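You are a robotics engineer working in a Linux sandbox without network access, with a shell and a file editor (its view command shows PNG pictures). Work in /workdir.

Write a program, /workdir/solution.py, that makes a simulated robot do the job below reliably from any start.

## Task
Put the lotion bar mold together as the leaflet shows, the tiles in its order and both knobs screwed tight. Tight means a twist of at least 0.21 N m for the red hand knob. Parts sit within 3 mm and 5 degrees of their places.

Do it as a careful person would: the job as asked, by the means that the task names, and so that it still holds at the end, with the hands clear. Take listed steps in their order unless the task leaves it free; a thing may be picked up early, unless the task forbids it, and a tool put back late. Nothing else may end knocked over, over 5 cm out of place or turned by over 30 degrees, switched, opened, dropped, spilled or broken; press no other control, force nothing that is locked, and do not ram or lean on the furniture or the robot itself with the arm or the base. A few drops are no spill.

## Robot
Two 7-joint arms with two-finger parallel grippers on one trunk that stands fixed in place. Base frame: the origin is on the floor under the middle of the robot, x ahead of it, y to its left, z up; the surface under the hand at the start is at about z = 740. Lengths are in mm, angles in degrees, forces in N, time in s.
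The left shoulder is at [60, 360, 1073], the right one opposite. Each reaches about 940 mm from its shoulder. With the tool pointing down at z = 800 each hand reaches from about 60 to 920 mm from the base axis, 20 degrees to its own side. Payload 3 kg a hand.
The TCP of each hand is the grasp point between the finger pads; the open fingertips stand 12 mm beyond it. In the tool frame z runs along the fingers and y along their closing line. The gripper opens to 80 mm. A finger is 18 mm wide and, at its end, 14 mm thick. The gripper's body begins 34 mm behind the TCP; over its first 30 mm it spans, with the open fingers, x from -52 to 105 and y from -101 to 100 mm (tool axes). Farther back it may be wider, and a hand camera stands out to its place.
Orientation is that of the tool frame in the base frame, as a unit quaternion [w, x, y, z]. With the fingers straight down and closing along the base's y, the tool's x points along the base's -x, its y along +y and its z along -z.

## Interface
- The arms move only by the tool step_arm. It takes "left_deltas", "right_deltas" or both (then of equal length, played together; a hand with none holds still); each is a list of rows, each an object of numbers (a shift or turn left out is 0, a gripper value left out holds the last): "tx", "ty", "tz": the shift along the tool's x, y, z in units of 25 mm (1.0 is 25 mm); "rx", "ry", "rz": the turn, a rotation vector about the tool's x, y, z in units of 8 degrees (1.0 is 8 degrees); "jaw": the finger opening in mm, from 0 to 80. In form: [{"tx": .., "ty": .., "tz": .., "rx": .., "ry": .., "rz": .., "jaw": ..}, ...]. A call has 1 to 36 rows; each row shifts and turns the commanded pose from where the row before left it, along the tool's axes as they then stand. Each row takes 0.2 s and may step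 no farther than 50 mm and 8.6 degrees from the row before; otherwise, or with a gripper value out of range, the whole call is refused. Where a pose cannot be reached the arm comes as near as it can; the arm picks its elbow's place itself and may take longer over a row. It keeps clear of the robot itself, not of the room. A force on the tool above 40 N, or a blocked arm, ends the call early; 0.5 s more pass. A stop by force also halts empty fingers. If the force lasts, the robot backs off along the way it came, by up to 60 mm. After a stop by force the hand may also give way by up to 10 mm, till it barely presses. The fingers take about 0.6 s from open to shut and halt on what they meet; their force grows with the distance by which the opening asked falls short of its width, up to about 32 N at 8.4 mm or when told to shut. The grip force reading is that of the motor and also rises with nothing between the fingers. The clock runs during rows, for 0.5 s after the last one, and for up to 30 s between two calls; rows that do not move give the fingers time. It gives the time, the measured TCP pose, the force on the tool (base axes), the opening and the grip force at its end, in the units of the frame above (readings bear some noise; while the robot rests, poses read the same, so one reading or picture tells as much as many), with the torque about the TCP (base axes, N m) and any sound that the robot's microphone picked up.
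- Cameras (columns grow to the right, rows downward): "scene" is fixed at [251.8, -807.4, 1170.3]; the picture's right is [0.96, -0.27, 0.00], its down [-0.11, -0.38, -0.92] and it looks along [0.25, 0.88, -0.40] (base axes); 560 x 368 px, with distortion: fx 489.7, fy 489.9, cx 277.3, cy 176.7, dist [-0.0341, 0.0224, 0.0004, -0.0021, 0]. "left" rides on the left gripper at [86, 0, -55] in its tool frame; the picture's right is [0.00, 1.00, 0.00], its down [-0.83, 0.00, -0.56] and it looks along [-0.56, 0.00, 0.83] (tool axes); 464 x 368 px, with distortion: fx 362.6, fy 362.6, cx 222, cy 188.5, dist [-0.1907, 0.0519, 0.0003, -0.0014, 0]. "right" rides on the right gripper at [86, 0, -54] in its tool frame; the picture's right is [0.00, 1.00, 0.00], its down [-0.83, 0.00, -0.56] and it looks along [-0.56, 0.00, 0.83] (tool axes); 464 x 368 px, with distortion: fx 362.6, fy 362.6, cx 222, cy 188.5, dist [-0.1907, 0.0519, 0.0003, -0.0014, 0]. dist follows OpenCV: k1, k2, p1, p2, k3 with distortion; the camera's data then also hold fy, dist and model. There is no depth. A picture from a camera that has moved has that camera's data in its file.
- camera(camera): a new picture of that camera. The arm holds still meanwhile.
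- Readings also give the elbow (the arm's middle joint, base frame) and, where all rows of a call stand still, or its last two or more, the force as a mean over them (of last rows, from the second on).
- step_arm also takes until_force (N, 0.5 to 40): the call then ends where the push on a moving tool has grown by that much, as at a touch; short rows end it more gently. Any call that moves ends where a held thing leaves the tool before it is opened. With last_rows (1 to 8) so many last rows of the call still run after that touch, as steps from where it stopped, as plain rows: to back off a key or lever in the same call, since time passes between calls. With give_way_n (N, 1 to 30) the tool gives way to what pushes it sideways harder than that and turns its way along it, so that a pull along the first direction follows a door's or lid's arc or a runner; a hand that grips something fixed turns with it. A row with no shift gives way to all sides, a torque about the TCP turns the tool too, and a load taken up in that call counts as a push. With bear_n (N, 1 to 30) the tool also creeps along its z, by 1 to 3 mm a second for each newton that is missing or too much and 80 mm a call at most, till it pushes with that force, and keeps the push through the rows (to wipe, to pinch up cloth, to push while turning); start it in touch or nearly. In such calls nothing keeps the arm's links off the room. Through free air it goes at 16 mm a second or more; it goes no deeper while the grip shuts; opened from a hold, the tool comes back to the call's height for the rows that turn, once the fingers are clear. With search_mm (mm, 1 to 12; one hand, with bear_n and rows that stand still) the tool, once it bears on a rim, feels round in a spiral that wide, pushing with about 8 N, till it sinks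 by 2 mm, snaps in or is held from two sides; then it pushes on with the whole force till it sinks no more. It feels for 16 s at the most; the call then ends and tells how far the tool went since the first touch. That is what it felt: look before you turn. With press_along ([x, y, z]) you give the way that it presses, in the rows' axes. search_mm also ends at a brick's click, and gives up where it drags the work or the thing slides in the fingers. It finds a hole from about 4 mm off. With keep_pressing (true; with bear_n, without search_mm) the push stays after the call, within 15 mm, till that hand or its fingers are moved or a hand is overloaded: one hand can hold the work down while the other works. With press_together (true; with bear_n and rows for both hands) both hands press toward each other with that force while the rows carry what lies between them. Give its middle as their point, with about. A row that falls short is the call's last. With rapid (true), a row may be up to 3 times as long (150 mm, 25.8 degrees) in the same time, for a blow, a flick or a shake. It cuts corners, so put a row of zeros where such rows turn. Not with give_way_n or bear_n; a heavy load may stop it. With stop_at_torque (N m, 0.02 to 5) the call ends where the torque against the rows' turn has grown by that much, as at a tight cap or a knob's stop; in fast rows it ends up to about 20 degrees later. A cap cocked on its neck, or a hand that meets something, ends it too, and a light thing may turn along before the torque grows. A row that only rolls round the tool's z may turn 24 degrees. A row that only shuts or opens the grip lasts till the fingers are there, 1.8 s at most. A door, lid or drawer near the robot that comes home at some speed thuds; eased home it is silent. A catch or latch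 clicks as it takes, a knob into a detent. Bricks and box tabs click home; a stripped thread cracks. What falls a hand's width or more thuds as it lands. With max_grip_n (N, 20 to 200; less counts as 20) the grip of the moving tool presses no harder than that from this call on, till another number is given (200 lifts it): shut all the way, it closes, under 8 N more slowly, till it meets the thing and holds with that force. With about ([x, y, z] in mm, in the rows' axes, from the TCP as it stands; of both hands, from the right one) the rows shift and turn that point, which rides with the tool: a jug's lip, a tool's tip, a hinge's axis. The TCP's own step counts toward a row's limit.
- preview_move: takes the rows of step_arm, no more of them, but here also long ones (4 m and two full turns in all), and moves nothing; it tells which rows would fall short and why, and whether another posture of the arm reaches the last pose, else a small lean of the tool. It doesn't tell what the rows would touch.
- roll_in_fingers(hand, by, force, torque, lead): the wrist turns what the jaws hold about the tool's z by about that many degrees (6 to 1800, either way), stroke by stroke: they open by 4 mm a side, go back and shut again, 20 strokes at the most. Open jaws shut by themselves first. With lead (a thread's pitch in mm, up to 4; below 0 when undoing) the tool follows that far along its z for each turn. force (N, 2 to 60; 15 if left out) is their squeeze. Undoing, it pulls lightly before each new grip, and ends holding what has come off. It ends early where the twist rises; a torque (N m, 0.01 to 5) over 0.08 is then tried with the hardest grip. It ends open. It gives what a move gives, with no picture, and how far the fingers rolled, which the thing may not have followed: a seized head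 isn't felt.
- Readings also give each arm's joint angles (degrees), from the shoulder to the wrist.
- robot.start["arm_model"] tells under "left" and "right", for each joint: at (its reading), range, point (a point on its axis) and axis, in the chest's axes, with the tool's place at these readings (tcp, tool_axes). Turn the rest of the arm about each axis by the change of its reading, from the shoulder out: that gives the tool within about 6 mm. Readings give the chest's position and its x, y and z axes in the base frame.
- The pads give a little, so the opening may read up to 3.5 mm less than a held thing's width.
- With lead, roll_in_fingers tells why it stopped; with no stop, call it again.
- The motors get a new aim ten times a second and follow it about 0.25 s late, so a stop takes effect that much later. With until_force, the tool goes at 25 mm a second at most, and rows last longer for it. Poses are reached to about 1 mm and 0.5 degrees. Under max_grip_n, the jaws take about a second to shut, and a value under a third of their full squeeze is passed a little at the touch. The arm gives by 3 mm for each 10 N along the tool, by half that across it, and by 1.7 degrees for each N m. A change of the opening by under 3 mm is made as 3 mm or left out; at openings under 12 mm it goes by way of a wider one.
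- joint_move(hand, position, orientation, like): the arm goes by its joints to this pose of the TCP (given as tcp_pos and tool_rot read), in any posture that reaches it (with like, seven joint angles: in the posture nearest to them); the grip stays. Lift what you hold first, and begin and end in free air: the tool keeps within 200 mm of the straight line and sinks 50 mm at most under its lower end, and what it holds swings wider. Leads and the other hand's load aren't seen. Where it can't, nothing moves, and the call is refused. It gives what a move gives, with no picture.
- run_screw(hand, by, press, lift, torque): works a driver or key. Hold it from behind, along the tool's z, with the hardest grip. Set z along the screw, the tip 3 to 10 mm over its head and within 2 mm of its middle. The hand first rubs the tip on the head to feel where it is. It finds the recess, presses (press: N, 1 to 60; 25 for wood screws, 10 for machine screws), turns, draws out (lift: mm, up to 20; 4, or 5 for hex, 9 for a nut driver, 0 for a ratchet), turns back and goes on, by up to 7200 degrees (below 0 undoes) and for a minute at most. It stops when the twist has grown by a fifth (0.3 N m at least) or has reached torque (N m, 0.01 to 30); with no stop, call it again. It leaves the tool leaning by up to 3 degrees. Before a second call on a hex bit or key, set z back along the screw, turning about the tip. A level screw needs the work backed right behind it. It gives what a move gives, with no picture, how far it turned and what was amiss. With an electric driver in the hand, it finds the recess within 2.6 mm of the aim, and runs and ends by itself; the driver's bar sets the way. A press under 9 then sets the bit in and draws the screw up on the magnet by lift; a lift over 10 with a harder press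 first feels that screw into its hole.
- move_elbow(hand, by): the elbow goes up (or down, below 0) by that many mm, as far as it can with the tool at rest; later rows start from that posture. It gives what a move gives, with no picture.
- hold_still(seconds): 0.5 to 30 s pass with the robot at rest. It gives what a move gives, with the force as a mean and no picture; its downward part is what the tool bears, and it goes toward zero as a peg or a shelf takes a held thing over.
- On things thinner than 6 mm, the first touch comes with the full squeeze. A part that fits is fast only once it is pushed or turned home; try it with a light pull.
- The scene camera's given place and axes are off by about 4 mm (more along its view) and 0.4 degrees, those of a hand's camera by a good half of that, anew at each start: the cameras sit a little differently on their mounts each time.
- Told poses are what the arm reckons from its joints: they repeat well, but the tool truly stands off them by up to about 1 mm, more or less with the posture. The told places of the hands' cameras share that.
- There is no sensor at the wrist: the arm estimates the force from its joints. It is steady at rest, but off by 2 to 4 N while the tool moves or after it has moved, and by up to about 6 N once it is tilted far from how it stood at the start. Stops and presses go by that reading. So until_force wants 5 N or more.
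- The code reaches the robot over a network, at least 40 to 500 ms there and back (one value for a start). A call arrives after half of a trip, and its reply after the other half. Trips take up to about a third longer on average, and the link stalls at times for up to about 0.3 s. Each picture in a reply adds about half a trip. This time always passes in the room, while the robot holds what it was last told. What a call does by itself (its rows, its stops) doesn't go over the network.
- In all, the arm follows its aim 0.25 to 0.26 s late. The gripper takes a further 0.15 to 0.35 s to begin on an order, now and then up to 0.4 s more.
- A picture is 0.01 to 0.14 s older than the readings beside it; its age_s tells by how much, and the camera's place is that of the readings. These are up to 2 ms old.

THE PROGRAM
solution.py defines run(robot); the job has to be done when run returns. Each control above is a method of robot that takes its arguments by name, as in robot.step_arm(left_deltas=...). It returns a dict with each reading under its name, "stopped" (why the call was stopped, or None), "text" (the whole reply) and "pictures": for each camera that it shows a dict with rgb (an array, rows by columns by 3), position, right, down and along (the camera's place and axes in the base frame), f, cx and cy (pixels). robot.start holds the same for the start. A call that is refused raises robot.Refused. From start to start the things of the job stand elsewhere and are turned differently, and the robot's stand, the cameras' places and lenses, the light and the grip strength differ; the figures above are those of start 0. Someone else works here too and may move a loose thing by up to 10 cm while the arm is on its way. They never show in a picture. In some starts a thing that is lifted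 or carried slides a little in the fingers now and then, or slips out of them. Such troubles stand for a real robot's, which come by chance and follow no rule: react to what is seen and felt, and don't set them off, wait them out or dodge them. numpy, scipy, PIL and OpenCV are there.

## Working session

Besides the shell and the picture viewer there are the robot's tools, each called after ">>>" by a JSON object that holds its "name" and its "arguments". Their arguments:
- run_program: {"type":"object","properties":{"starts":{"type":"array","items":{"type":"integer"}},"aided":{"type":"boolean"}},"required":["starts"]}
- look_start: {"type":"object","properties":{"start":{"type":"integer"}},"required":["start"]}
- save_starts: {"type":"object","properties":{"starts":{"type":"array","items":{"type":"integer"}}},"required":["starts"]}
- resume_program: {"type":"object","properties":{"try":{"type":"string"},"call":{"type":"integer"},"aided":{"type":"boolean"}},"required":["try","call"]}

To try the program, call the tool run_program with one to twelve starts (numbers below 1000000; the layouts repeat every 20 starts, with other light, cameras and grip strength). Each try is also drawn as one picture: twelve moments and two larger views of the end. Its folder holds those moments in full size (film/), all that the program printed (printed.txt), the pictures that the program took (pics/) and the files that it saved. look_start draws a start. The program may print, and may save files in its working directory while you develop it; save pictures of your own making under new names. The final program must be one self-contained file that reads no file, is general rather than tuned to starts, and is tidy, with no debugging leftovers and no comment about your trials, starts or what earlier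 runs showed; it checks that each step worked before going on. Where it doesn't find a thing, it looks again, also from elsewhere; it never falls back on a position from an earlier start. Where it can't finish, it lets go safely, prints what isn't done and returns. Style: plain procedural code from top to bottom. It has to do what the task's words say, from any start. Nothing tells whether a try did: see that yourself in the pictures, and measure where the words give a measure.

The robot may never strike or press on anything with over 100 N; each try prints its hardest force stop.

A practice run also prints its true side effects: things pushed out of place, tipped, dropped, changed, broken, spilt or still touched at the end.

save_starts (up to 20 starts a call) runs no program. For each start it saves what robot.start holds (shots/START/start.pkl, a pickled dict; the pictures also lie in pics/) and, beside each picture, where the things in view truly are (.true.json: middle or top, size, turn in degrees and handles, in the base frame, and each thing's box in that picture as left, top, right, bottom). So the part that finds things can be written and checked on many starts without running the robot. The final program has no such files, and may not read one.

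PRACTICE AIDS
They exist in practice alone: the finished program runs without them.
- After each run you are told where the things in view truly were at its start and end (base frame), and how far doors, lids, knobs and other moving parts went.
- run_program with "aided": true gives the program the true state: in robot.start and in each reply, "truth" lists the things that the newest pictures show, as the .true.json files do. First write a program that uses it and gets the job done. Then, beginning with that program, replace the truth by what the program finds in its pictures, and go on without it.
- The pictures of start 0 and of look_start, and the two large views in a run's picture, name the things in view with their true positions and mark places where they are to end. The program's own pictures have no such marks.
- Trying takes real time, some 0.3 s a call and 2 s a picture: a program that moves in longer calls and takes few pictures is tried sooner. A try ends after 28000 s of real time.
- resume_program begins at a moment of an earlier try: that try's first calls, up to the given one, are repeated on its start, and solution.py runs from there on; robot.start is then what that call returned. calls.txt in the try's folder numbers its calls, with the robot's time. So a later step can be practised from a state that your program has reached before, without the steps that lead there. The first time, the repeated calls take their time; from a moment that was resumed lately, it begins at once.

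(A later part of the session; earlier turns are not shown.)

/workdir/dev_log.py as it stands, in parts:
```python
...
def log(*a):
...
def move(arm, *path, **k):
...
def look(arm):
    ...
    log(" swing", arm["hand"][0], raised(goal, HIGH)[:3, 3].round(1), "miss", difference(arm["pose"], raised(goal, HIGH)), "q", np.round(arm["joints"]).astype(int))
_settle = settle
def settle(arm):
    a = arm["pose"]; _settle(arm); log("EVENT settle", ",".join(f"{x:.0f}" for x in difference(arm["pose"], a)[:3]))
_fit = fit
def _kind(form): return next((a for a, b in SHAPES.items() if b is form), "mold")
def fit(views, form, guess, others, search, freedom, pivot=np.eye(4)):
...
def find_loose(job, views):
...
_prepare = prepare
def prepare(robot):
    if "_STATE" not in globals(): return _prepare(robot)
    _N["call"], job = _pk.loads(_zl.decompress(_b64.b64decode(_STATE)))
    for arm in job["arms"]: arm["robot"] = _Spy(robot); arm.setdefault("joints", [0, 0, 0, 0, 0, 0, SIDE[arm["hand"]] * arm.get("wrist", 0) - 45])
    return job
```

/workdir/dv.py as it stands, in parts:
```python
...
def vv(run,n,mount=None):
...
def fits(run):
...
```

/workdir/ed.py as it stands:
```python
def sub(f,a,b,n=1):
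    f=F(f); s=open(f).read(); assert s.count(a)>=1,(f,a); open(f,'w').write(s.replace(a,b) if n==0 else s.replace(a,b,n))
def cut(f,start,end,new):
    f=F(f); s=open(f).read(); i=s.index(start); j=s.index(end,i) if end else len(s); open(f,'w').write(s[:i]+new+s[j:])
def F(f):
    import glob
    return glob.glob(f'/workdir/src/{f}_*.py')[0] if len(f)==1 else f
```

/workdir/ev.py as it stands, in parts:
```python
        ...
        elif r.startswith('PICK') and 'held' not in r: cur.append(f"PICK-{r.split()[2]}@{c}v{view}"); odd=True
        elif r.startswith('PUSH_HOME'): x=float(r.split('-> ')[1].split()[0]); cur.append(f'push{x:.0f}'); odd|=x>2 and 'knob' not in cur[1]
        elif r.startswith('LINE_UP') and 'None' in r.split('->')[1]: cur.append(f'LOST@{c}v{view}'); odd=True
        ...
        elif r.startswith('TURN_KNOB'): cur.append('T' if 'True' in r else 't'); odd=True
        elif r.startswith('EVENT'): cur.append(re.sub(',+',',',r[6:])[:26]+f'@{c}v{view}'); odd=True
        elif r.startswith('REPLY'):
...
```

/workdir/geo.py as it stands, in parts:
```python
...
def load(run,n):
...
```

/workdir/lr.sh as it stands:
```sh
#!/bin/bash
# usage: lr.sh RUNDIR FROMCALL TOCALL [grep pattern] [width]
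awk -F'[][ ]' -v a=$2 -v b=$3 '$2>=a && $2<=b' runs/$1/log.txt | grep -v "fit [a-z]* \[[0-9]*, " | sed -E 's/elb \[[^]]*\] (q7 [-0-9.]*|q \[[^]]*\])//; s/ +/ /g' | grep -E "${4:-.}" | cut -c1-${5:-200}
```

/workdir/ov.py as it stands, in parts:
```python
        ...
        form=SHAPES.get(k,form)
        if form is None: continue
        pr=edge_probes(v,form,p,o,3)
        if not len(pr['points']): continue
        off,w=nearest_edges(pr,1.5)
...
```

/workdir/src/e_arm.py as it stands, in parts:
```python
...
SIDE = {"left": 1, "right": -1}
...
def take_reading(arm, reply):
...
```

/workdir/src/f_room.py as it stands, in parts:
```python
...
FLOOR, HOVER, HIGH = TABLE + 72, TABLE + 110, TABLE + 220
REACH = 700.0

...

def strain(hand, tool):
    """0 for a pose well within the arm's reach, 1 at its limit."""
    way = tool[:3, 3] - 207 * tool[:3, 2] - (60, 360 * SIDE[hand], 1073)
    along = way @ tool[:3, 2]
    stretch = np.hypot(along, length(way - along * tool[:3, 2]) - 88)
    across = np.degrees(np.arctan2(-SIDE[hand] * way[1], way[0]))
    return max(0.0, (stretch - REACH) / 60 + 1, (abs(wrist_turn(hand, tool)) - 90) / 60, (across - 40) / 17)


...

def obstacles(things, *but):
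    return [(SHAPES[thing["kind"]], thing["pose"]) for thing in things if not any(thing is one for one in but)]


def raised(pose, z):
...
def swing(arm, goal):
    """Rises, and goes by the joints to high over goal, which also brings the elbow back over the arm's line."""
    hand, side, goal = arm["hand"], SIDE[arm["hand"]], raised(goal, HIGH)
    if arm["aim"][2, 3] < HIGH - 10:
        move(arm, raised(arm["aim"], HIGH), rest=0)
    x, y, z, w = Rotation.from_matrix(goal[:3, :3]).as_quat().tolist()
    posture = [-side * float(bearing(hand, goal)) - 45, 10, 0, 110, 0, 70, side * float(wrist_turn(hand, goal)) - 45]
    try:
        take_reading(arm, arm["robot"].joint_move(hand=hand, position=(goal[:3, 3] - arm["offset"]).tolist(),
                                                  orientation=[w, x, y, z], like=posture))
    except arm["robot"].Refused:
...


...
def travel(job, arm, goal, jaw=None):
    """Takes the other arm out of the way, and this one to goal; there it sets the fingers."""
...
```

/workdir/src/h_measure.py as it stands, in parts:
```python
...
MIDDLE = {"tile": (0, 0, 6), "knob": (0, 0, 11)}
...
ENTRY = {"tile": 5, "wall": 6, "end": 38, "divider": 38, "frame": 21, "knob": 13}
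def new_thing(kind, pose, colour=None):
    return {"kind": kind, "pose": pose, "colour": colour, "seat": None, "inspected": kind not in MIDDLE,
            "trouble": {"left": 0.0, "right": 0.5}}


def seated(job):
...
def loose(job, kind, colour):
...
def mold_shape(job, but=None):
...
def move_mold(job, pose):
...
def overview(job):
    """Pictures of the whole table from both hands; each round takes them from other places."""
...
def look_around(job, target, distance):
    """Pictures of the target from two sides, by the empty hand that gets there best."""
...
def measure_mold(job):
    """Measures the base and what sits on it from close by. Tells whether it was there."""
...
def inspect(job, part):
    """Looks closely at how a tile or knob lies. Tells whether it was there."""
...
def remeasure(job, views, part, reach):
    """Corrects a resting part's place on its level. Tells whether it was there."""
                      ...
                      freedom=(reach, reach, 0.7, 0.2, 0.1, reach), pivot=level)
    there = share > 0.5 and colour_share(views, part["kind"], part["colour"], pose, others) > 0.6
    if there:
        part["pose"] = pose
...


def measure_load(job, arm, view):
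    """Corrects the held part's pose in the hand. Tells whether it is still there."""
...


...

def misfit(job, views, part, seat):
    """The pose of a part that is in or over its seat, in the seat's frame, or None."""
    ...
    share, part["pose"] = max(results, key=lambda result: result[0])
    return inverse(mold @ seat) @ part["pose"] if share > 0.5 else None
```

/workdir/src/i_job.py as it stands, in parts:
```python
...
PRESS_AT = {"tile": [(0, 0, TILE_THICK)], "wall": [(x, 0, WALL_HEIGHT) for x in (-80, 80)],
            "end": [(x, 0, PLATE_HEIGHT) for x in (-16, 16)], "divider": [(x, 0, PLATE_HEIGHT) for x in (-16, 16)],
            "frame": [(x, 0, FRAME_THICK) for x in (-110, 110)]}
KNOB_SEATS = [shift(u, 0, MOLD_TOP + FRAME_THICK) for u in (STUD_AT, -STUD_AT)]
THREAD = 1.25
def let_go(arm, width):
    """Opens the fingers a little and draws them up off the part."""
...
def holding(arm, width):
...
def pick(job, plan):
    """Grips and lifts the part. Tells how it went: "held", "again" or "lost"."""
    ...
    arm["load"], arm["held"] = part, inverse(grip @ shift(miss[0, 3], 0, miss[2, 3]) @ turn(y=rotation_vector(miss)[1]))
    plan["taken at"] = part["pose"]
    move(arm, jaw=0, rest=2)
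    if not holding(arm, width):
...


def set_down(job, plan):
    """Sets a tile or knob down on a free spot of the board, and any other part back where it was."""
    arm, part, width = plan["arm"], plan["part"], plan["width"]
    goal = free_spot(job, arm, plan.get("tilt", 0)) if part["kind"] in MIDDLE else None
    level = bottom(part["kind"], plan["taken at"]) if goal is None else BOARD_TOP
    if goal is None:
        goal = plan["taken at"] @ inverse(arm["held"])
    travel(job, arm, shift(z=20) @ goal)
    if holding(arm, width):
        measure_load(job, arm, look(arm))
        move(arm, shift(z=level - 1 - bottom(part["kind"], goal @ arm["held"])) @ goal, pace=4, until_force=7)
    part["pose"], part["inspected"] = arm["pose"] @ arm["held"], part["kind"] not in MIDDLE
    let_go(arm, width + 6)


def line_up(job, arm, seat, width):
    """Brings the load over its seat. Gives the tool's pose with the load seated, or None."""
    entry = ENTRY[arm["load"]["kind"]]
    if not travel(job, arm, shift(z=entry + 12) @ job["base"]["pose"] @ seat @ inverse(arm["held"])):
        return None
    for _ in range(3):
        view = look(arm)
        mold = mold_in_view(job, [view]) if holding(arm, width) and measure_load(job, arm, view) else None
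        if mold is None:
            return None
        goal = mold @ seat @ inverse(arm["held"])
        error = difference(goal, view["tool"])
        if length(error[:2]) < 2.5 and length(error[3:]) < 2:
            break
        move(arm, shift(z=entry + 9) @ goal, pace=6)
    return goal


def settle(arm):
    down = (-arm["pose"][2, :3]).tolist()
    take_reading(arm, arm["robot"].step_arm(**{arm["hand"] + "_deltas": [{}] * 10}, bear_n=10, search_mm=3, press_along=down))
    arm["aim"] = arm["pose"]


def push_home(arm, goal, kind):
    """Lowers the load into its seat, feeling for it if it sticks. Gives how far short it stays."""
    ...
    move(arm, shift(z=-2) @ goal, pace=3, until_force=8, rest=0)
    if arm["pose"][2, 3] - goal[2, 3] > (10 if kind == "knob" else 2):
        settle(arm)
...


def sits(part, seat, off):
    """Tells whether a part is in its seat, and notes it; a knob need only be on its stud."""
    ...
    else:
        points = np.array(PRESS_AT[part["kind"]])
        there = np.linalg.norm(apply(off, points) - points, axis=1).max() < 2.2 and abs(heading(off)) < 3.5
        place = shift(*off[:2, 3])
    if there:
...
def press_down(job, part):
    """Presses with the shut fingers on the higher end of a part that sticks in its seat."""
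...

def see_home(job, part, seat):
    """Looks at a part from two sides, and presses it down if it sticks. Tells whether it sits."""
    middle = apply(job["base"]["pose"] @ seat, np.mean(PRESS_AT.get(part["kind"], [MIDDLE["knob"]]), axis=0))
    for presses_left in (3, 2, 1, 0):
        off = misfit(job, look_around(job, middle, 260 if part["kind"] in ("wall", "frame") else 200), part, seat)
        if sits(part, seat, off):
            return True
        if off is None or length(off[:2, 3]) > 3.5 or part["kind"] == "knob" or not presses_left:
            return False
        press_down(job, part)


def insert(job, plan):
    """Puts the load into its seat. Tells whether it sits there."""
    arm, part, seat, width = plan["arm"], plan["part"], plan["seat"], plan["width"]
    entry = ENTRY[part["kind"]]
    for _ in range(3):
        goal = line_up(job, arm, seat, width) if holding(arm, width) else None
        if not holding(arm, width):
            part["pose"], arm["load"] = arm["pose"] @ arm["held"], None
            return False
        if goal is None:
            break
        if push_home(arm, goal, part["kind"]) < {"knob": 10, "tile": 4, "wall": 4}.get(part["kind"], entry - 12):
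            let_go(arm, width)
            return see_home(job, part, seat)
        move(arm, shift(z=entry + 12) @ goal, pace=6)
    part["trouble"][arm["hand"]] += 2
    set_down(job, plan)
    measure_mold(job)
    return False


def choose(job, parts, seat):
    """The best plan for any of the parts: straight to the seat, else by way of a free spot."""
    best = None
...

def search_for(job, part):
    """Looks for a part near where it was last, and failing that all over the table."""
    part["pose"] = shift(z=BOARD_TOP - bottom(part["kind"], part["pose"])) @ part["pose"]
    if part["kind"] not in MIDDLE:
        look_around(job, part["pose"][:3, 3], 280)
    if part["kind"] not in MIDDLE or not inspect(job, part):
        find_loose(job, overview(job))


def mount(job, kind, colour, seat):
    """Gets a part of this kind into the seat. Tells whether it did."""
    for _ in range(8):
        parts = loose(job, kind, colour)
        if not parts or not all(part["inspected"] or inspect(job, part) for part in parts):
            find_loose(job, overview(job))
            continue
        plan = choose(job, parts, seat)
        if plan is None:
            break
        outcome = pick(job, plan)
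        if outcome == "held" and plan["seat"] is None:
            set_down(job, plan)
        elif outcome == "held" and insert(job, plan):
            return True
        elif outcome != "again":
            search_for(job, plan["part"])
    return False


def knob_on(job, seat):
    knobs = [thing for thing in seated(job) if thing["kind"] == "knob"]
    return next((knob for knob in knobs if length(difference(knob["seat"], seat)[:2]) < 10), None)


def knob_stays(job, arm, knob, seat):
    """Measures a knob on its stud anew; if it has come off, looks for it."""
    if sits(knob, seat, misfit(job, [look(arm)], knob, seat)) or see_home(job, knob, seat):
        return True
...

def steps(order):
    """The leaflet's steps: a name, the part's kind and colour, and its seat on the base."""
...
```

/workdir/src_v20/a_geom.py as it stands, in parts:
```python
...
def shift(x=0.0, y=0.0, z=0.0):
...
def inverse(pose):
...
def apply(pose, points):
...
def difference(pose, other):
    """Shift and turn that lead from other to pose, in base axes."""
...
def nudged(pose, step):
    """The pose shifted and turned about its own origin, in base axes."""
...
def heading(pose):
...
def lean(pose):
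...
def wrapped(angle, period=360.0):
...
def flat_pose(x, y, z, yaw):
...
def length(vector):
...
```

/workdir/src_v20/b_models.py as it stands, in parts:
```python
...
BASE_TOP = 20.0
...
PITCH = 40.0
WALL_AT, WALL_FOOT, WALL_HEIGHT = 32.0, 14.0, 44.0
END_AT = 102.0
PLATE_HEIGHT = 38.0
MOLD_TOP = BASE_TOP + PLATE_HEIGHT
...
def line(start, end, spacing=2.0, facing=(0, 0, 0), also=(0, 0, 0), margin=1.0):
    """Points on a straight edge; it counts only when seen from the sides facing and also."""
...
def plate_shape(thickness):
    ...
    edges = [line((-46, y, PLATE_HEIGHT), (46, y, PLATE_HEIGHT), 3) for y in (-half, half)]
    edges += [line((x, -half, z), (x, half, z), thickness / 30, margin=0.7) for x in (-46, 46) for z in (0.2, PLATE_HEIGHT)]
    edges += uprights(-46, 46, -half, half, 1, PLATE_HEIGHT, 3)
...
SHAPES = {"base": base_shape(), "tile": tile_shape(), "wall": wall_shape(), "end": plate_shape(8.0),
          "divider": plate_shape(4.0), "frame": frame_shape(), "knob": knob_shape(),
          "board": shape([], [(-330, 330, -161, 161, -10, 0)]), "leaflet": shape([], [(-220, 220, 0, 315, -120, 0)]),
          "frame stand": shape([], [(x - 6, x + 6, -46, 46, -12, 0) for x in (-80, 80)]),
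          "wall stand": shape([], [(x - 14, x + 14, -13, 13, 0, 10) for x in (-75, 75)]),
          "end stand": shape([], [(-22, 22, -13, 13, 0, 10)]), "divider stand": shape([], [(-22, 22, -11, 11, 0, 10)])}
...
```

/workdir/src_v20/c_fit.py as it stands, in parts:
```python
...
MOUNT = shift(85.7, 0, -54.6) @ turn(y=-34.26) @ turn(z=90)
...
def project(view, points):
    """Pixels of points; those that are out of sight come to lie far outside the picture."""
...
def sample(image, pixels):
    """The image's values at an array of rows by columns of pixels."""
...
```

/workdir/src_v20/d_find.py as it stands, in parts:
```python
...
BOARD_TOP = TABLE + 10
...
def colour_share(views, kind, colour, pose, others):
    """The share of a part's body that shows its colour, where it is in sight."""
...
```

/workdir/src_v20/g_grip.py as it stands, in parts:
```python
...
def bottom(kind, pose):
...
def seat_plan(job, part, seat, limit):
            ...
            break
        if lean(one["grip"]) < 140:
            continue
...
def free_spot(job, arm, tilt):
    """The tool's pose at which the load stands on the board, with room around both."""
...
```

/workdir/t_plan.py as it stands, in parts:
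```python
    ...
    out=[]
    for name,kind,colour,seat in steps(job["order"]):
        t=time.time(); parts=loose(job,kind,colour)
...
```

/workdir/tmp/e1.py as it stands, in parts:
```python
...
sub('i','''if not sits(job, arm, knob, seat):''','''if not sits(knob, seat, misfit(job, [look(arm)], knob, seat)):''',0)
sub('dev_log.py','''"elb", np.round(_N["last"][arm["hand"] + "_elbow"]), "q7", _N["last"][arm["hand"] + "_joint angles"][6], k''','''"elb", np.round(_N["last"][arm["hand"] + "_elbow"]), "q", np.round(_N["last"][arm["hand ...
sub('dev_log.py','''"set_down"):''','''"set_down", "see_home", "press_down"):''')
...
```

View /workdir/tmp/a.png

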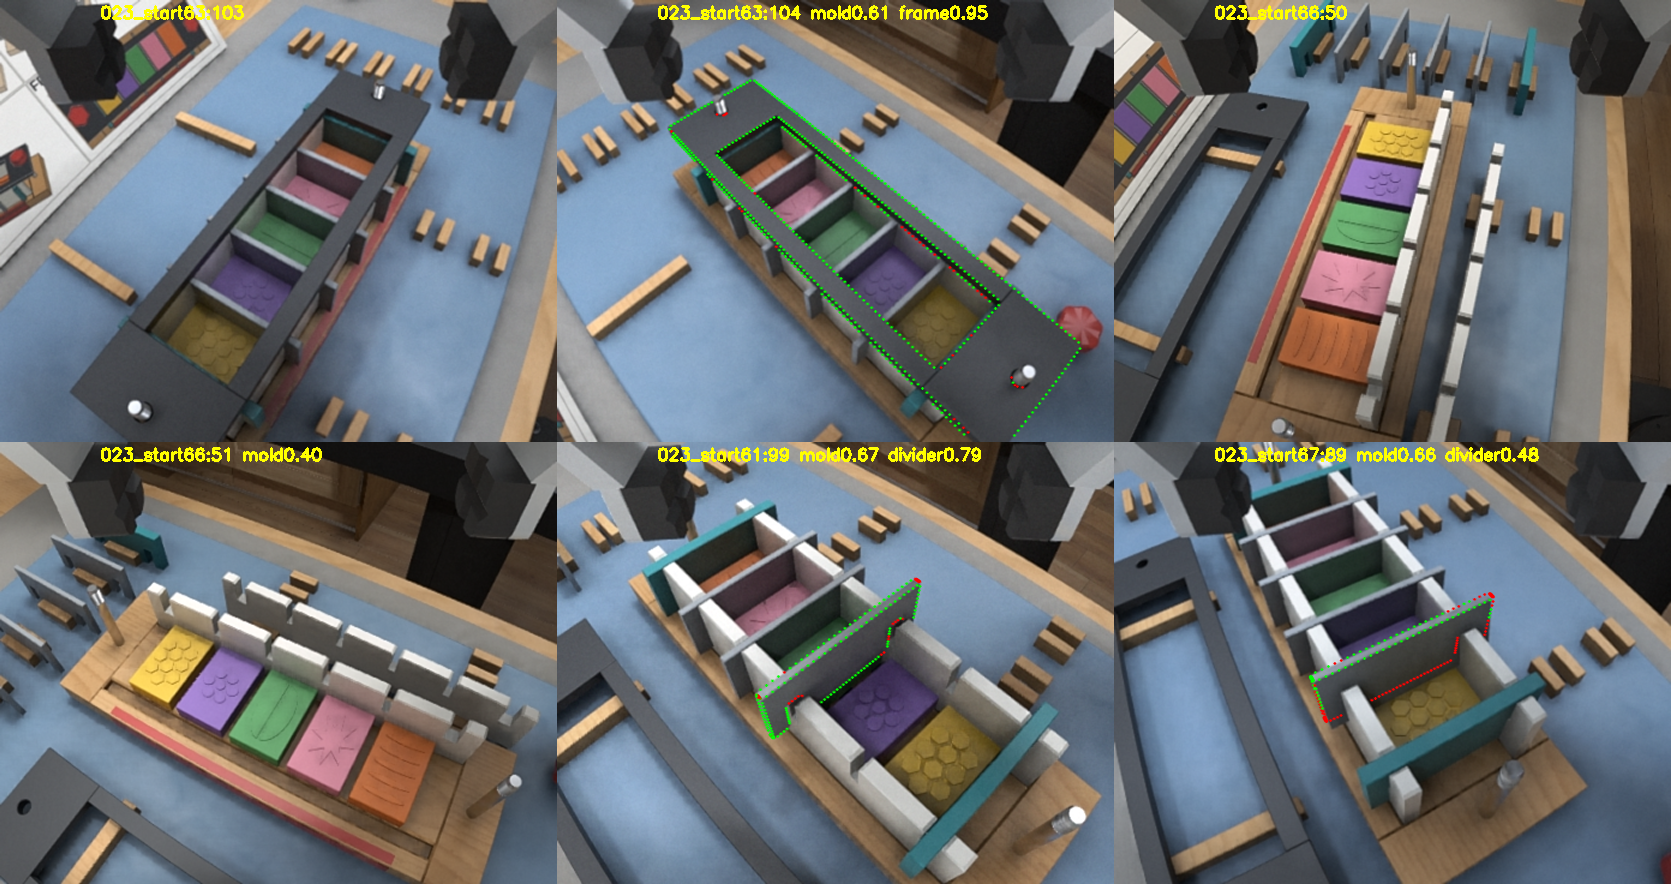

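```bash
cd /workdir && ./lr.sh 023_start50 438 484 "CHOOSE|fit knob|fit mold|PICK|LINE|INSPECT|NOT" 170 | sed -E 's/ [0-9]+s\]/]/' | head -32; grep -E "^\[(38[5-9]|390) " runs/023_start55/log.txt | grep -E "move|REPLY" | sed -E 's/ +/ /g' | cut -c1-260 | head -6; python ov.py 3 1.2 023_start50:122 023_start50:137 023_start50:138 023_start55:104 023_start53:102 023_start53:103
```

```text
[438] CHOOSE -> PLAN red knob <[384.6 271.9 756.7] h-88.6 l89.3> left cost 8.4 grip <[ 1.6 2.8 16.2] h60.0 l142.5> w32 tilt None seat <[-133. 0. 66.] h150.0 l0.0> (0
[440] fit knob [122] [ 0.8 -0.5 -0.19 -0.08 -0.13 -0. ] 0.44
[440] PICK -> lost (0.1s)
[444] INSPECT red knob <[384.7 272. 756.6] h-88.6 l90.0> -> True (1.6s)
[444] CHOOSE -> PLAN red knob <[384.7 272. 756.6] h-88.6 l90.0> left cost 8.4 grip <[ 1.6 2.8 16.2] h60.0 l142.5> w32 tilt None seat <[-133. 0. 66.] h150.0 l0.0> (0.
[446] fit knob [125] [ 0.73 -0.45 -0.17 -0.09 -0.14 0. ] 0.51
[449] PICK -> lost (0.3s)
[454] INSPECT red knob <[384.5 271.2 757.3] h-89.7 l89.2> -> True (1.7s)
[454] CHOOSE -> PLAN red knob <[384.5 271.2 757.3] h-89.7 l89.2> left cost 8.4 grip <[ 0. 3.2 16.2] h90.0 l142.5> w32 tilt None seat <[-133. 0. 66.] h120.0 l0.0> (0.
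[456] fit knob [129] [ 0.14 0. -0.41 0.01 0.42 0.01] 0.48
[456] PICK -> lost (0.1s)
[460] INSPECT red knob <[384.6 272. 757.1] h-88.9 l89.6> -> True (1.7s)
[460] CHOOSE -> PLAN red knob <[384.6 272. 757.1] h-88.9 l89.6> left cost 8.4 grip <[ 1.6 2.8 16.2] h60.0 l142.5> w32 tilt None seat <[-133. 0. 66.] h150.0 l0.0> (0.
[462] fit knob [132] [ 0.59 -0.35 -0.04 0.21 0.35 0. ] 0.47
[462] PICK -> lost (0.1s)
[466] INSPECT red knob <[384.8 272. 756.9] h-89.4 l90.3> -> True (1.6s)
[466] CHOOSE -> PLAN red knob <[384.8 272. 756.9] h-89.4 l90.3> left cost 8.5 grip <[ 1.6 2.8 16.2] h60.0 l142.5> w32 tilt None seat <[-133. 0. 66.] h150.0 l0.0> (0.
[468] fit knob [135] [ 0.59 -0.36 -0.11 0.16 0.26 -0. ] 0.52
[474] PICK -> held (0.3s)
[476] fit knob [137] [-0. -0. -0.04 -0. 0. 0. ] 0.26
[476] fit knob [137] [-0.51 -0.87 0.29 -2.83 1.64 0. ] 0.67
[476] fit mold [137] [-0.25 -0.43 -0.73 0. 0.01 -0.04] 0.32
[476] fit mold [137] [ 0.08 -0.78 -1.77 -0.04 -0.09 0.01] 0.41
[478] fit knob [138] [-0.02 -0.03 0.01 -0. 0. 0. ] 0.68
[478] fit knob [138] [-0.16 -0.27 0.03 -0.13 0.08 0. ] 0.73
[478] fit mold [138] [-0.04 0.14 -0.64 -0.01 -0.02 -0.02] 0.39
[478] fit mold [138] [ 0.21 0.18 -1.04 -0.01 -0.1 0.02] 0.38
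[478] LINE_UP left <[-133. 0. 66.] h150.0 l0.0> 32 -> None (2.7s)
[480] fit knob [139] [-0.01 -0.01 0.04 -0. 0. 0. ] 0.63
[480] fit knob [139] [-0.02 -0.02 0.11 -0.3 0.17 0. ] 0.64
[481] move l [568.5 218.6 768.7] miss [ 0.28 -0.15 2.31 0.14 -0.21 -0. ] F [ 0.5 -0.4 0.3] w 30.7 {'pace': 4, 'until_force': 7} NOT
[386 636s] REPLY step_arm {} | left hand out of reach, approached as far as the arm can: row 11 (row 11: joint 6, 7 at its end (1 is at the shoulder); short by 4.0 mm and 8.0 degrees)
[386 636s] move l [383.9 172.8 875.3] miss [ 0.06 -1.84 -3.73 -3.43 -1.27 6.44] F [-0.7 0.6 -0.7] w 79.9 elb [ 192. 252. 1351.] q [ 53 18 -30 130 -159 -33 118] {} NOT
[388 637s] REPLY step_arm {} | left hand out of reach, approached as far as the arm can: row 3 (row 3: joint 5, 6 at its end (1 is at the shoulder); short by 3.0 mm and 3.0 degrees)
[388 637s] move l [414.1 160.3 875.3] miss [-24.98 9.49 -4.63 -4.01 1.43 64.35] F [ 0.9 0. -1. ] w 79.9 elb [ 203. 263. 1350.] q [ 43 18 -18 129 -164 -33 106] {} NOT
[390 641s] REPLY step_arm {} | left hand out of reach, approached as far as the arm can: row 5 (row 5: joint 6, 7 at its end (1 is at the shoulder); short by 3.0 mm and 8.0 degrees)
[390 641s] move l [384.9 146.6 850. ] miss [ 1.69 15.96 11.73 11.82 1.23 -61.63] F [-1.1 0.1 -0.5] w 79.9 elb [ 178. 219. 1343.] q [ 70 23 -48 132 -144 -33 118] {} NOT
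```

View /workdir/tmp/a.png

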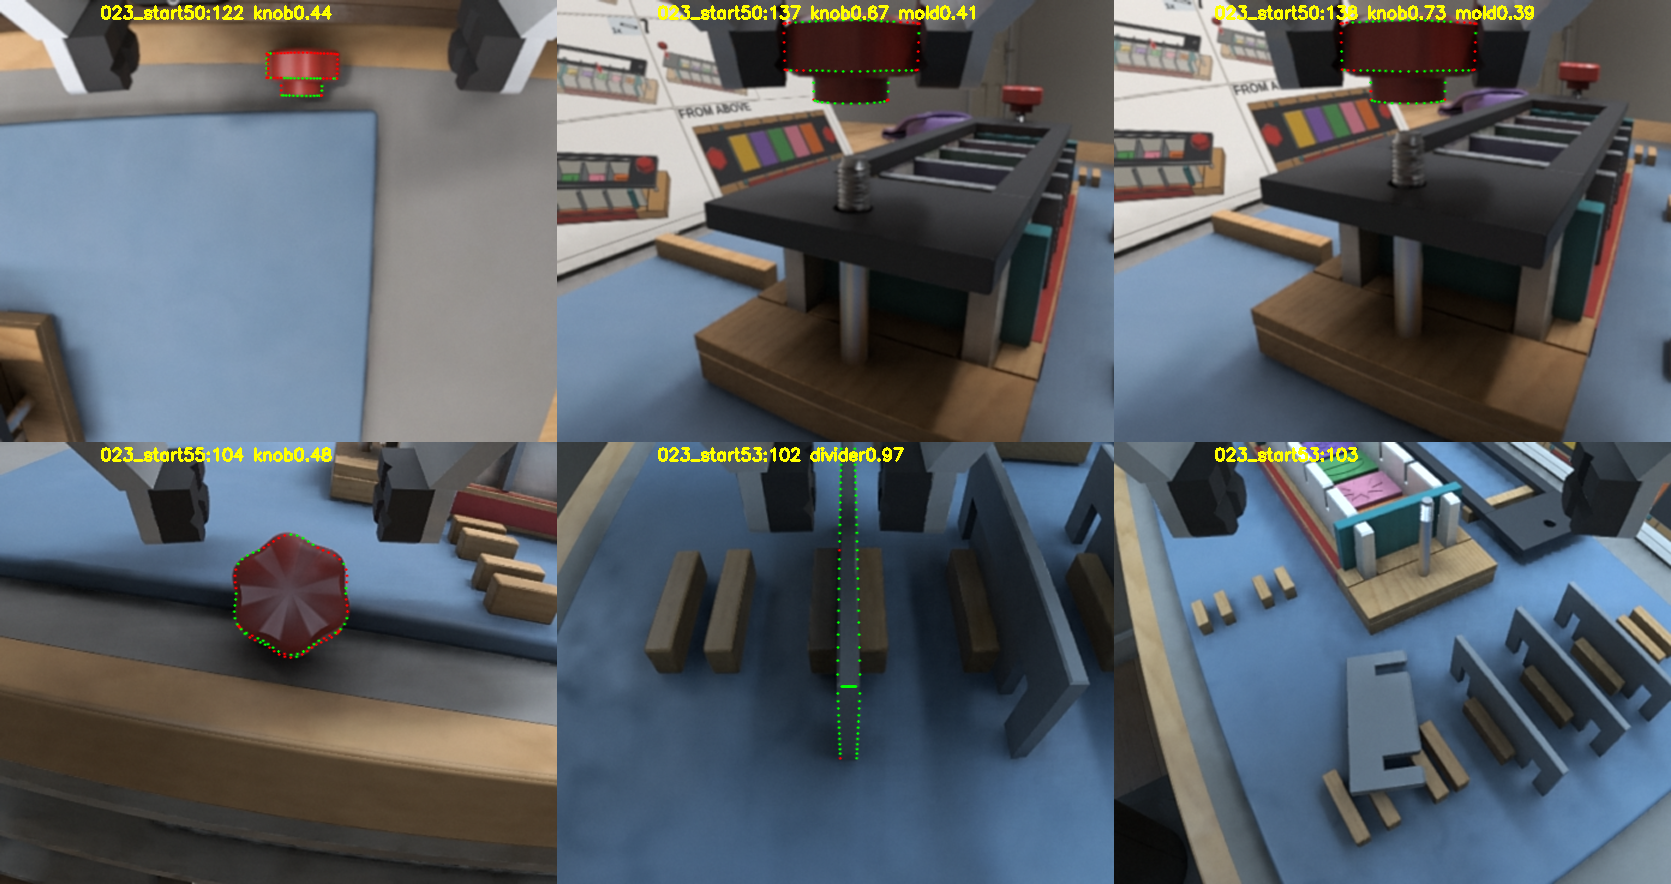

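```bash
cd /workdir
python - <<'E'
from dv import *
import re
for kind in ('divider','end'):
  P={'top':[],'bot':[]}
  for run in sorted(glob.glob('runs/023_start*')+glob.glob('runs/020_start4[0348]')):
    seen=set(); prev=None
    for ns,k,g,(p,s),o,kw in fits(run):
        first = k==kind and kw['search'] is None and abs(kw['freedom'][0]-0.6)<1e-6 and prev!=None and prev[0]==kind and prev[1]
        if first:
            v=vv(run,ns[0]); eye=apply(inverse(g),v['camera'][:3,3]); sx=np.sign(eye[0])
            if 180-lean(v['tool'])<3:
              # profiles: bottom against z of the end face, top against position round the corner
              t=np.arange(-4,4.01,0.25)
              for name,pts in (('bot',[(46*sx,0,z) for z in t]),('top',[(46*sx,0,38+z) if z<0 else (sx*(46-z),0,38) for z in t])):
                c=sum(sample(v['rgb'],project(v,apply(g,np.array(pts)+(0,dy,0)))[None])[0] for dy in (-.7,0,.7))/3
                d=np.linalg.norm(c[2:]-c[:-2],axis=1); P[name].append(t[1:-1][d.argmax()])
        prev=(k,len(ns)==2 and kw['search'] is not None and kw['search'][0]==1.5)
  for n in P: print(kind,n,np.sort(P[n]))
E
python - <<'E'
import pickle,numpy as np
d=pickle.load(open('/workdir/shots/0/start.pkl','rb'))
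for j in d['arm_model']['left']['joints'] if 'joints' in d['arm_model']['left'] else d['arm_model']['left']: print(j)
E
```

```text
divider top [-3.   -1.   -0.75 -0.75 -0.75 -0.75 -0.75 -0.5  -0.5  -0.5  -0.25  0.    0.25  0.25  0.25  0.5   0.5   0.5   0.75  0.75  0.75  0.75  1.    1.    1.    1.    1.25  1.25  1.25  1.25  1.25  1.25  1.25
  1.25  1.5   1.5   1.5   1.5   1.75  2.  ]
divider bot [-3.75 -2.5  -1.   -1.   -1.   -1.   -0.25 -0.25  0.25  0.25  0.5   0.5   0.5   0.75  0.75  1.    1.    1.25  1.25  1.5   1.5   1.5   1.5   1.75  1.75  1.75  2.    2.    2.    2.25  2.25  2.5   2.5
  2.5   2.5   2.5   2.75  2.75  2.75  3.  ]
end top [-2.25 -0.5  -0.5   0.    0.    0.    0.25  0.25  0.25  0.5   0.75  0.75  0.75  0.75  0.75  1.    1.    1.25  1.25  1.5 ]
end bot [-1.25 -1.   -0.75 -0.5  -0.5   0.    0.25  0.5   0.5   0.75  1.    1.25  1.75  1.75  2.25  2.25  2.75  3.    3.    3.5 ]
at
range
point
axis
slides
tcp
tool_axes
```

```bash
cd /workdir && cat > tmp/e4.py <<'E'
import sys; sys.path.insert(0,'/workdir')
from ed import *
sub('b','''    edges += [line((x, -half, z), (x, half, z), thickness / 30, margin=0.7) for x in (-46, 46) for z in (0.2, PLATE_HEIGHT)]''',
'''    edges += [line((side * x, -half, z), (side * x, half, z), thickness / 24, margin=0.7)
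              for side in (-1, 1) for x, z in ((46, 0.7), (45.7, PLATE_HEIGHT - 0.2))]''')
cut('f','def strain(','def obstacles(','''def cross(a, b):
    return np.array([a[1] * b[2] - a[2] * b[1], a[2] * b[0] - a[0] * b[2], a[0] * b[1] - a[1] * b[0]])


def posture(hand, tool):
    """How far the arm stretches to hold the tool at a pose with its elbow up, and about which joint angles it has."""
    side, fingers = SIDE[hand], tool[:3, 2]
    flange = tool[:3, 3] - 207 * fingers - (60, 360 * side, 1073)
    forearm = flange * (1, 1, 0) - (0, 0, 300)
    for _ in range(3):
        hinge = cross(forearm, fingers)
        hinge /= max(length(hinge), 1e-9)
        wrist = flange - 88 * cross(hinge, -fingers)
        stretch, azimuth = length(wrist), np.arctan2(wrist[1], wrist[0])
        rise = np.arcsin(wrist[2] / stretch)
        upper, lower = (np.arccos(np.clip((stretch ** 2 + a * a - b * b) / (2 * stretch * a), -1, 1))
                        for a, b in ((UPPER_ARM, FOREARM), (FOREARM, UPPER_ARM)))
        drop = lower - rise + 0.21
        forearm = np.array([np.cos(drop) * np.cos(azimuth), np.cos(drop) * np.sin(azimuth), -np.sin(drop)])
    level = np.array([-np.sin(azimuth), np.cos(azimuth), 0])
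    joints = [-side * azimuth, 1.315 - rise - upper, 0, upper + lower + 0.467,
              -side * np.arctan2(cross(level, hinge) @ forearm, level @ hinge), np.arccos(np.clip(forearm @ fingers, -1, 1)),
              side * np.arctan2(cross(tool[:3, 1], hinge) @ fingers, tool[:3, 1] @ hinge)]
    joints = np.degrees(joints)
    joints[6] = wrapped(joints[6] + 45) - 45
    return stretch, joints


def effort(hand, tool):
    """A cost for holding the tool at a pose: infinite out of reach, where the strain passes 1."""
    stretch, joints = posture(hand, tool)
    strain = max(0.0, (stretch - REACH) / 60 + 1, (joints[0] - 40) / 17, (abs(joints[4]) - 20) / 50,
                 (abs(joints[6] + 45) - 90) / 60)
    return np.inf if strain > 1 else 3 * strain ** 2 + abs(joints[6] + 45) / 90


''')
sub('f','REACH = 700.0','UPPER_ARM, FOREARM, REACH = 327.0, 393.0, 700.0')
sub('f','''    hand, side, goal = arm["hand"], SIDE[arm["hand"]], raised(goal, HIGH)''','''    hand, goal = arm["hand"], raised(goal, HIGH)''')
cut('f','    posture = [-side','    try:','')
sub('f','like=posture))','like=posture(hand, goal)[1].tolist()))')
E
python tmp/e4.py; python - <<'E'
from dv import *
import re
d=pickle.load(open('/workdir/shots/0/start.pkl','rb')); print(np.round(d['arm_model']['left']['range']).tolist())
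E=[]
for run in ('runs/023_start50','runs/023_start55','runs/023_start67'):
    q=None
    for l in open(run+'/log.txt'):
        m=re.search(r' q \[([^]]*)\]',l)
        if m: q=np.array(m[1].split(),float)
        m=re.search(r' look (\d+)',l)
        if m:
            r=pickle.load(open(f'{run}/v{int(m[1]):03d}.pkl','rb')); p=r['picture']; told=np.eye(4); told[:3,:3]=np.c_[p['right'],p['down'],p['along']]; told[:3,3]=p['position']
            tool=told@inverse(MOUNT); s,j=posture(r['hand'],tool); E.append((r['hand'],q,j,180-lean(tool)))
for h in ('left','right'):
    e=[x for x in E if x[0]==h]
    print(h,'j3 range',min(x[1][2] for x in e),max(x[1][2] for x in e))
    e=[x for x in e if abs(x[1][2])<6]; D=np.array([x[2]-x[1] for x in e]); print(len(e),np.median(D,0),np.percentile(np.abs(D),90,axis=0))
    for x in sorted(e,key=lambda x:-abs(x[1][4]))[:3]: print('  ',x[1],x[2].round(),round(x[3]))
E
```

```text
[[-164.0, 164.0], [-99.0, 99.0], [-164.0, 164.0], [6.0, 174.0], [-164.0, 164.0], [-33.0, 179.0], [-209.0, 119.0]]
left j3 range -76.0 53.0
96 [ 0.89 -0.05 -1.    0.05  0.22  0.18 -0.26] [4.24 0.49 4.5  0.54 3.57 0.46 2.25]
   [  21.   -8.    0.  174. -154.   38.   -7.] [  20.   -8.    0.  174. -154.   38.   -7.] 52
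   [  19.   -8.    2.  174. -154.   39.   -6.] [  21.   -8.    0.  174. -153.   39.   -7.] 52
   [ 23.  19.   3. 148.  27.   8. -63.] [ 25.  19.   0. 148.  23.   8. -59.] 8
right j3 range -56.0 19.0
79 [ 0.41 -0.1   0.    0.01 -0.06  0.28  0.06] [3.97 0.53 4.   0.52 2.64 0.57 1.94]
   [ 19. -20.   2. 133.  21.  87.  41.] [ 22. -20.   0. 133.  20.  87.  41.] 28
   [ 27. -11.   0. 124.  18.  89.  36.] [ 27. -11.   0. 124.  18.  89.  36.] 28
   [ 55.  44.   2.  87.   8.  46. -71.] [ 56.  44.   0.  87.  10.  46. -72.] 8
```

```bash
cd /workdir && cat > tmp/e5.py <<'E'
import sys; sys.path.insert(0,'/workdir')
from ed import *
sub('f','''(joints[0] - 40) / 17, (abs(joints[4]) - 20) / 50,
                 (abs(joints[6] + 45) - 90) / 60)''','''(joints[0] - 40) / 17, (joints[3] - 155) / 15,
                 (abs(joints[4]) - 20) / 50, (abs(joints[6] + 45) - 90) / 60)''')
sub('g','''if lean(one["grip"]) < 140:''','''if lean(one["grip"]) < (160 if part["kind"] == "knob" else 145):''')
sub('h','''    return {"kind": kind, "pose": pose, "colour": colour,''','''    return {"kind": kind, "pose": pose, "home": pose, "colour": colour,''')
sub('h','''    there = share > 0.5 and colour_share(views, part["kind"], part["colour"], pose, others) > 0.6
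''','''    there = (share > (0.3 if part["kind"] == "knob" else 0.5)
             and colour_share(views, part["kind"], part["colour"], pose, others) > 0.6)
''')
cut('h','def measure_load(','def misfit(','''def measure_load(arm, views):
    """Corrects the held part's pose in the hand: as gripped, slid, or slid and turned. Tells whether it is there."""
    part, pads, results = arm["load"], inverse(arm["held"]) @ shift(z=5), []
    in_hand = [dict(view, tool=np.eye(4), camera=arm["mount"]) for view in views]
    for handicap, search, (x, z, pitch) in ((0, None, (0.6, 0.6, 0.4)), (0.1, (0, 0, 10, 0, 0, 0), (0.6, 6, 0.4)),
                                            (0.18, (2, 0, 10, 0, 12, 0), (1.5, 6, 8))):
        pose, share = fit(in_hand, SHAPES[part["kind"]], arm["held"], (), search, (x, 0.25, z, 0.15, pitch, 0.15), pads)
        results.append((share * colour_share(in_hand, part["kind"], part["colour"], pose, ()) - handicap, pose))
    score, pose = max(results, key=lambda result: result[0])
    if score > 0.2:
        part["pose"], arm["held"] = views[-1]["tool"] @ pose, pose
    return score > 0.2


def mold_in_view(job, views, but=None):
    """The base's pose as these pictures show it, or None."""
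    form, others = mold_shape(job, but), obstacles(job["things"], *(thing for thing in seated(job) if thing is not but))
    pose, share = None, 0.0
    for enough, search in ((1, None), (1, (5, 5, 2, 0, 0, 1)), (0.52, (12, 12, 0, 0, 0, 5))):
        if share < enough:
            found = fit(views, form, job["base"]["pose"], others, search, freedom=(4, 4, 1, 0.2, 0.2, 2))
            pose, share = max((pose, share), found, key=lambda result: result[1])
    if share < 0.38:
        return None
    step = difference(pose, job["base"]["pose"])
    move_mold(job, nudged(job["base"]["pose"], step * (1, 1, 0, 0, 0, 1)))
    return pose


''')
sub('h','''    return inverse(mold @ seat) @ part["pose"] if share > 0.5 else None''','''    return inverse(mold @ seat) @ part["pose"] if share > 0.45 else None''')
sub('i','''    plan["taken at"] = part["pose"]
''','''    if bottom(part["kind"], part["pose"]) < BOARD_TOP + 14:
        part["home"] = part["pose"]
''')
cut('i','def set_down(','def sits(','''def set_down(job, plan):
    """Sets a tile or knob down on a free spot of the board, and any other part back where it was."""
    arm, part, width = plan["arm"], plan["part"], plan["width"]
    goal = free_spot(job, arm, plan.get("tilt", 0)) if part["kind"] in MIDDLE else None
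    level = bottom(part["kind"], part["home"]) if goal is None else BOARD_TOP
    if goal is None:
        goal = part["home"] @ inverse(arm["held"])
    travel(job, arm, shift(z=20) @ goal)
    if holding(arm, width):
        measure_load(arm, [look(arm)])
        move(arm, shift(z=level - 1 - bottom(part["kind"], goal @ arm["held"])) @ goal, pace=4, until_force=7)
    part["pose"] = arm["pose"] @ arm["held"]
    let_go(arm, width + 6)


def line_up(job, arm, seat, width):
    """Brings the load over its seat. Gives the tool's pose with the load seated, or None."""
    entry, goal = ENTRY[arm["load"]["kind"]], job["base"]["pose"] @ seat @ inverse(arm["held"])
    if not travel(job, arm, shift(z=entry + 35) @ goal):
        return None
    views = [look(arm)]
    for _ in range(3):
        move(arm, shift(z=entry + 11) @ goal, pace=6, until_force=15)
        views.append(look(arm))
        mold = mold_in_view(job, views[-1:]) if holding(arm, width) and measure_load(arm, views[-2:]) else None
        if mold is None:
            return None
        goal = mold @ seat @ inverse(arm["held"])
        error = difference(goal, views[-1]["tool"])
        if length(error[:2]) < 2.5 and length(error[3:]) < 2:
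            break
    return goal


def bear_down(arm, **options):
    rows = {arm["hand"] + "_deltas": [{} for _ in range(8)]}
    take_reading(arm, arm["robot"].step_arm(**rows, bear_n=10, press_along=(-arm["pose"][2, :3]).tolist(), **options))
    arm["aim"] = arm["pose"]


def push_home(arm, goal, kind):
    """Lowers the load into its seat; if it sticks, presses, and then feels round. Gives how far short it stays."""
    move(arm, shift(z=ENTRY[kind] + 3) @ goal, pace=5)
    move(arm, shift(z=-2) @ goal, pace=3, until_force=8, rest=0)
    for limit, options in ((1.5, {}), (3, {"search_mm": 3})):
        if arm["load"] and arm["pose"][2, 3] - goal[2, 3] > limit + 8 * (kind == "knob"):
            bear_down(arm, **options)
    return arm["pose"][2, 3] - goal[2, 3]


''')
sub('i','''        if arm["load"] and arm["pose"]''','''        if arm["pose"]''')
sub('i','''        points = np.array(PRESS_AT[part["kind"]])
        there = np.linalg.norm(apply(off, points) - points, axis=1).max() < 2.2 and abs(heading(off)) < 3.5
        place = shift(*off[:2, 3])''','''        errors = apply(off, PRESS_AT[part["kind"]]) - PRESS_AT[part["kind"]]
        there = length(errors.mean(0)[:2]) < 2.4 and -4 < errors[:, 2].max() < 2 and abs(heading(off)) < 3.5
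        place = shift(*off[:2, 3])''')
cut('i','def see_home(','def choose(','''def see_home(job, part, seat):
    """Looks at a part from two sides, and presses it down if it sticks. Tells "seated", "again" or "lost"."""
    middle = apply(job["base"]["pose"] @ seat, np.mean(PRESS_AT.get(part["kind"], [MIDDLE["knob"]]), axis=0))
    for presses_left in (2, 1, 0):
        off = misfit(job, look_around(job, middle, 260 if part["kind"] in ("wall", "frame") else 200), part, seat)
        if off is None:
            return "lost"
        if sits(part, seat, off):
            return "seated"
        if length(off[:2, 3]) > 3 or off[2, 3] > STARTED[part["kind"]] or part["kind"] == "knob" or not presses_left:
            return "again"
        press_down(job, part)


def insert(job, plan):
    """Puts the load into its seat. Tells "seated", "again" or "lost"."""
    arm, part, seat, width = plan["arm"], plan["part"], plan["seat"], plan["width"]
    for _ in range(3):
        goal = line_up(job, arm, seat, width) if holding(arm, width) else None
        if not holding(arm, width):
            part["pose"], arm["load"] = arm["pose"] @ arm["held"], None
            return "lost"
        if goal is None:
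            break
        if push_home(arm, goal, part["kind"]) < STARTED[part["kind"]]:
            let_go(arm, width)
            return see_home(job, part, seat)
        move(arm, shift(z=ENTRY[part["kind"]] + 11) @ goal, pace=6)
    part["trouble"][arm["hand"]] += 2
    set_down(job, plan)
    measure_mold(job)
    return "lost"


''')
sub('i','''KNOB_SEATS =''','''# a part that stays less than this over its seat is well started in it
STARTED = {"tile": 4, "wall": 4.5, "end": 16, "divider": 16, "frame": 10, "knob": 10}
KNOB_SEATS =''')
cut('i','def search_for(','def knob_on(','''def search_for(job, part):
    """Looks for a part where it was last or where it came from, and failing that all over the table."""
    if part["kind"] in MIDDLE:
        part["pose"] = shift(z=BOARD_TOP - bottom(part["kind"], part["pose"])) @ part["pose"]
        found = inspect(job, part)
    else:
        part["pose"] = part["home"]
        views = look_around(job, apply(part["home"], (0, 0, 15)), 250)
        found = views and remeasure(job, views, part, 5)
    if not found:
        find_loose(job, overview(job))


def mount(job, kind, colour, seat):
    """Gets a part of this kind into the seat, first of all one that sticks there. Tells whether it did."""
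    for _ in range(8):
        parts = loose(job, kind, colour)
        if not parts or not all(part["inspected"] or inspect(job, part) for part in parts):
            find_loose(job, overview(job))
            continue
        stuck = [part for part in parts if length(difference(part["pose"], job["base"]["pose"] @ seat)[:2]) < 12]
        plan = choose(job, stuck or parts, seat)
        if plan is None:
            break
        outcome = pick(job, plan)
        if outcome == "held" and plan["seat"] is None:
            set_down(job, plan)
        elif outcome == "held":
            outcome = insert(job, plan)
        if outcome == "seated":
            return True
        if outcome != "again":
            search_for(job, plan["part"])
    return False


''')
sub('i','or see_home(job, knob, seat):','or see_home(job, knob, seat) == "seated":')
cut('i','def steps(','def prepare(','''def steps(job):
    """The leaflet's steps: a name, the part's kind and colour, and its seat. Plates go to the farthest seat first."""
    plates = np.mean([thing["home"][:3, 3] for thing in job["things"] if thing["kind"] == "divider stand"], axis=0)
    way = -np.sign(apply(inverse(job["base"]["pose"]), plates)[0])
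    return ([(f"{colour} tile", "tile", colour, flat_pose(PITCH * (i - 2), 0, BASE_TOP, 90)) for i, colour in enumerate(job["order"])]
            + [("wall", "wall", "pale", shift(0, v, WALL_FOOT)) for v in (WALL_AT, -WALL_AT)]
            + [("end", "end", "teal", flat_pose(way * u, 0, BASE_TOP, 90)) for u in (END_AT, -END_AT)]
            + [("divider", "divider", "pale", flat_pose(way * PITCH * u, 0, BASE_TOP, 90)) for u in (1.5, 0.5, -0.5, -1.5)]
            + [("clamp frame", "frame", "dark", shift(z=MOLD_TOP))] + [("knob", "knob", "red", seat) for seat in KNOB_SEATS])


''')
sub('i','steps(job["order"])','steps(job)')
cut('dev_log.py','_settle = settle','_fit = fit','''_bear_down = bear_down
def bear_down(arm, **k):
    a = arm["pose"]; _bear_down(arm, **k); log("EVENT", ("search" if k else "bear") + "(" + ",".join(f"{x:.0f}" for x in difference(arm["pose"], a)[:3]) + ")")
_measure_load = measure_load
def measure_load(arm, views):
    a = arm["held"]; r = _measure_load(arm, views); d = difference(arm["held"], a)
    if not r or length(d[:3]) > 2 or length(d[3:]) > 2: log("EVENT", f"slid({d[0]:.0f},{d[2]:.0f},{d[4]:.0f})" if r else "load-unseen")
    return r
''')
sub('dev_log.py','''    return job
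''','''    for thing in job["things"]: thing.setdefault("home", thing["pose"])
    return job
''')
sub('ov.py','''        if form is None: continue
''','''        if form is None: continue
        if p[2,3]<300: p=v['tool']@p
''')
sub('ev.py',"""            if 'since the first touch' in r: r=re.sub(r'.*?\\): (.{16}).*',r'\\1',r)
""","""            if 'since the first touch' in r: r=''
            r=re.sub(r'stopped in row (\\d+).*the held thing left the tool.*',r'SLIP\\1',r)
""")
sub('ev.py',"""cur.append(re.sub(',+',',',r[6:])[:26]+f'@{c}v{view}'); odd=True""","""cur.append(r[6:40]+f'@{c}v{view}'); odd|='bear' not in r""")
sub('ev.py',"""odd|=x>2 and""","""odd|=abs(x)>2.5 and""")
E
python tmp/e5.py; ./build.sh dev_log.py; python -c "import solution"; rm -f log.txt fits.pkl; ./lr.sh 023_start49 54 56 "fit" 120; cat t_plan.py | head -30
```

```text
[55 89s] fit tile [16] [-0.02 -0. 0.04 -0. -0. -0. ] 0.34
[55 89s] fit tile [16] [ 0.56 -0. -1.31 -0. -3.35 -0. ] 0.37
from dv import *
for s in map(int,sys.argv[1:]):
    views=survey_views(srun(s))
    job={"arms":[{"hand":h,"load":None} for h in SIDE],"things":[],"rounds":1}
    find_scene(job,views); find_loose(job,views)
    out=[]
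    for name,kind,colour,seat in steps(job["order"]):
        t=time.time(); parts=loose(job,kind,colour)
        p=choose(job,parts,seat) if parts else None
        if p is None: out.append(f"{name}: NONE"); continue
        g=p['grip']
        
        if p['cost']>6.5 or p['seat'] is None or kind=='frame': out.append(f"{name} {p['arm']['hand'][0]} c{p['cost']:.1f} {g[:3,3].round()} t{180-lean(g):.0f} w{p['width']} {'REGRIP' if p['seat'] is None else ''}")
        p['part']['seat']=seat; p['part']['pose']=job['base']['pose']@seat
    print(s,' | '.join(out))
```

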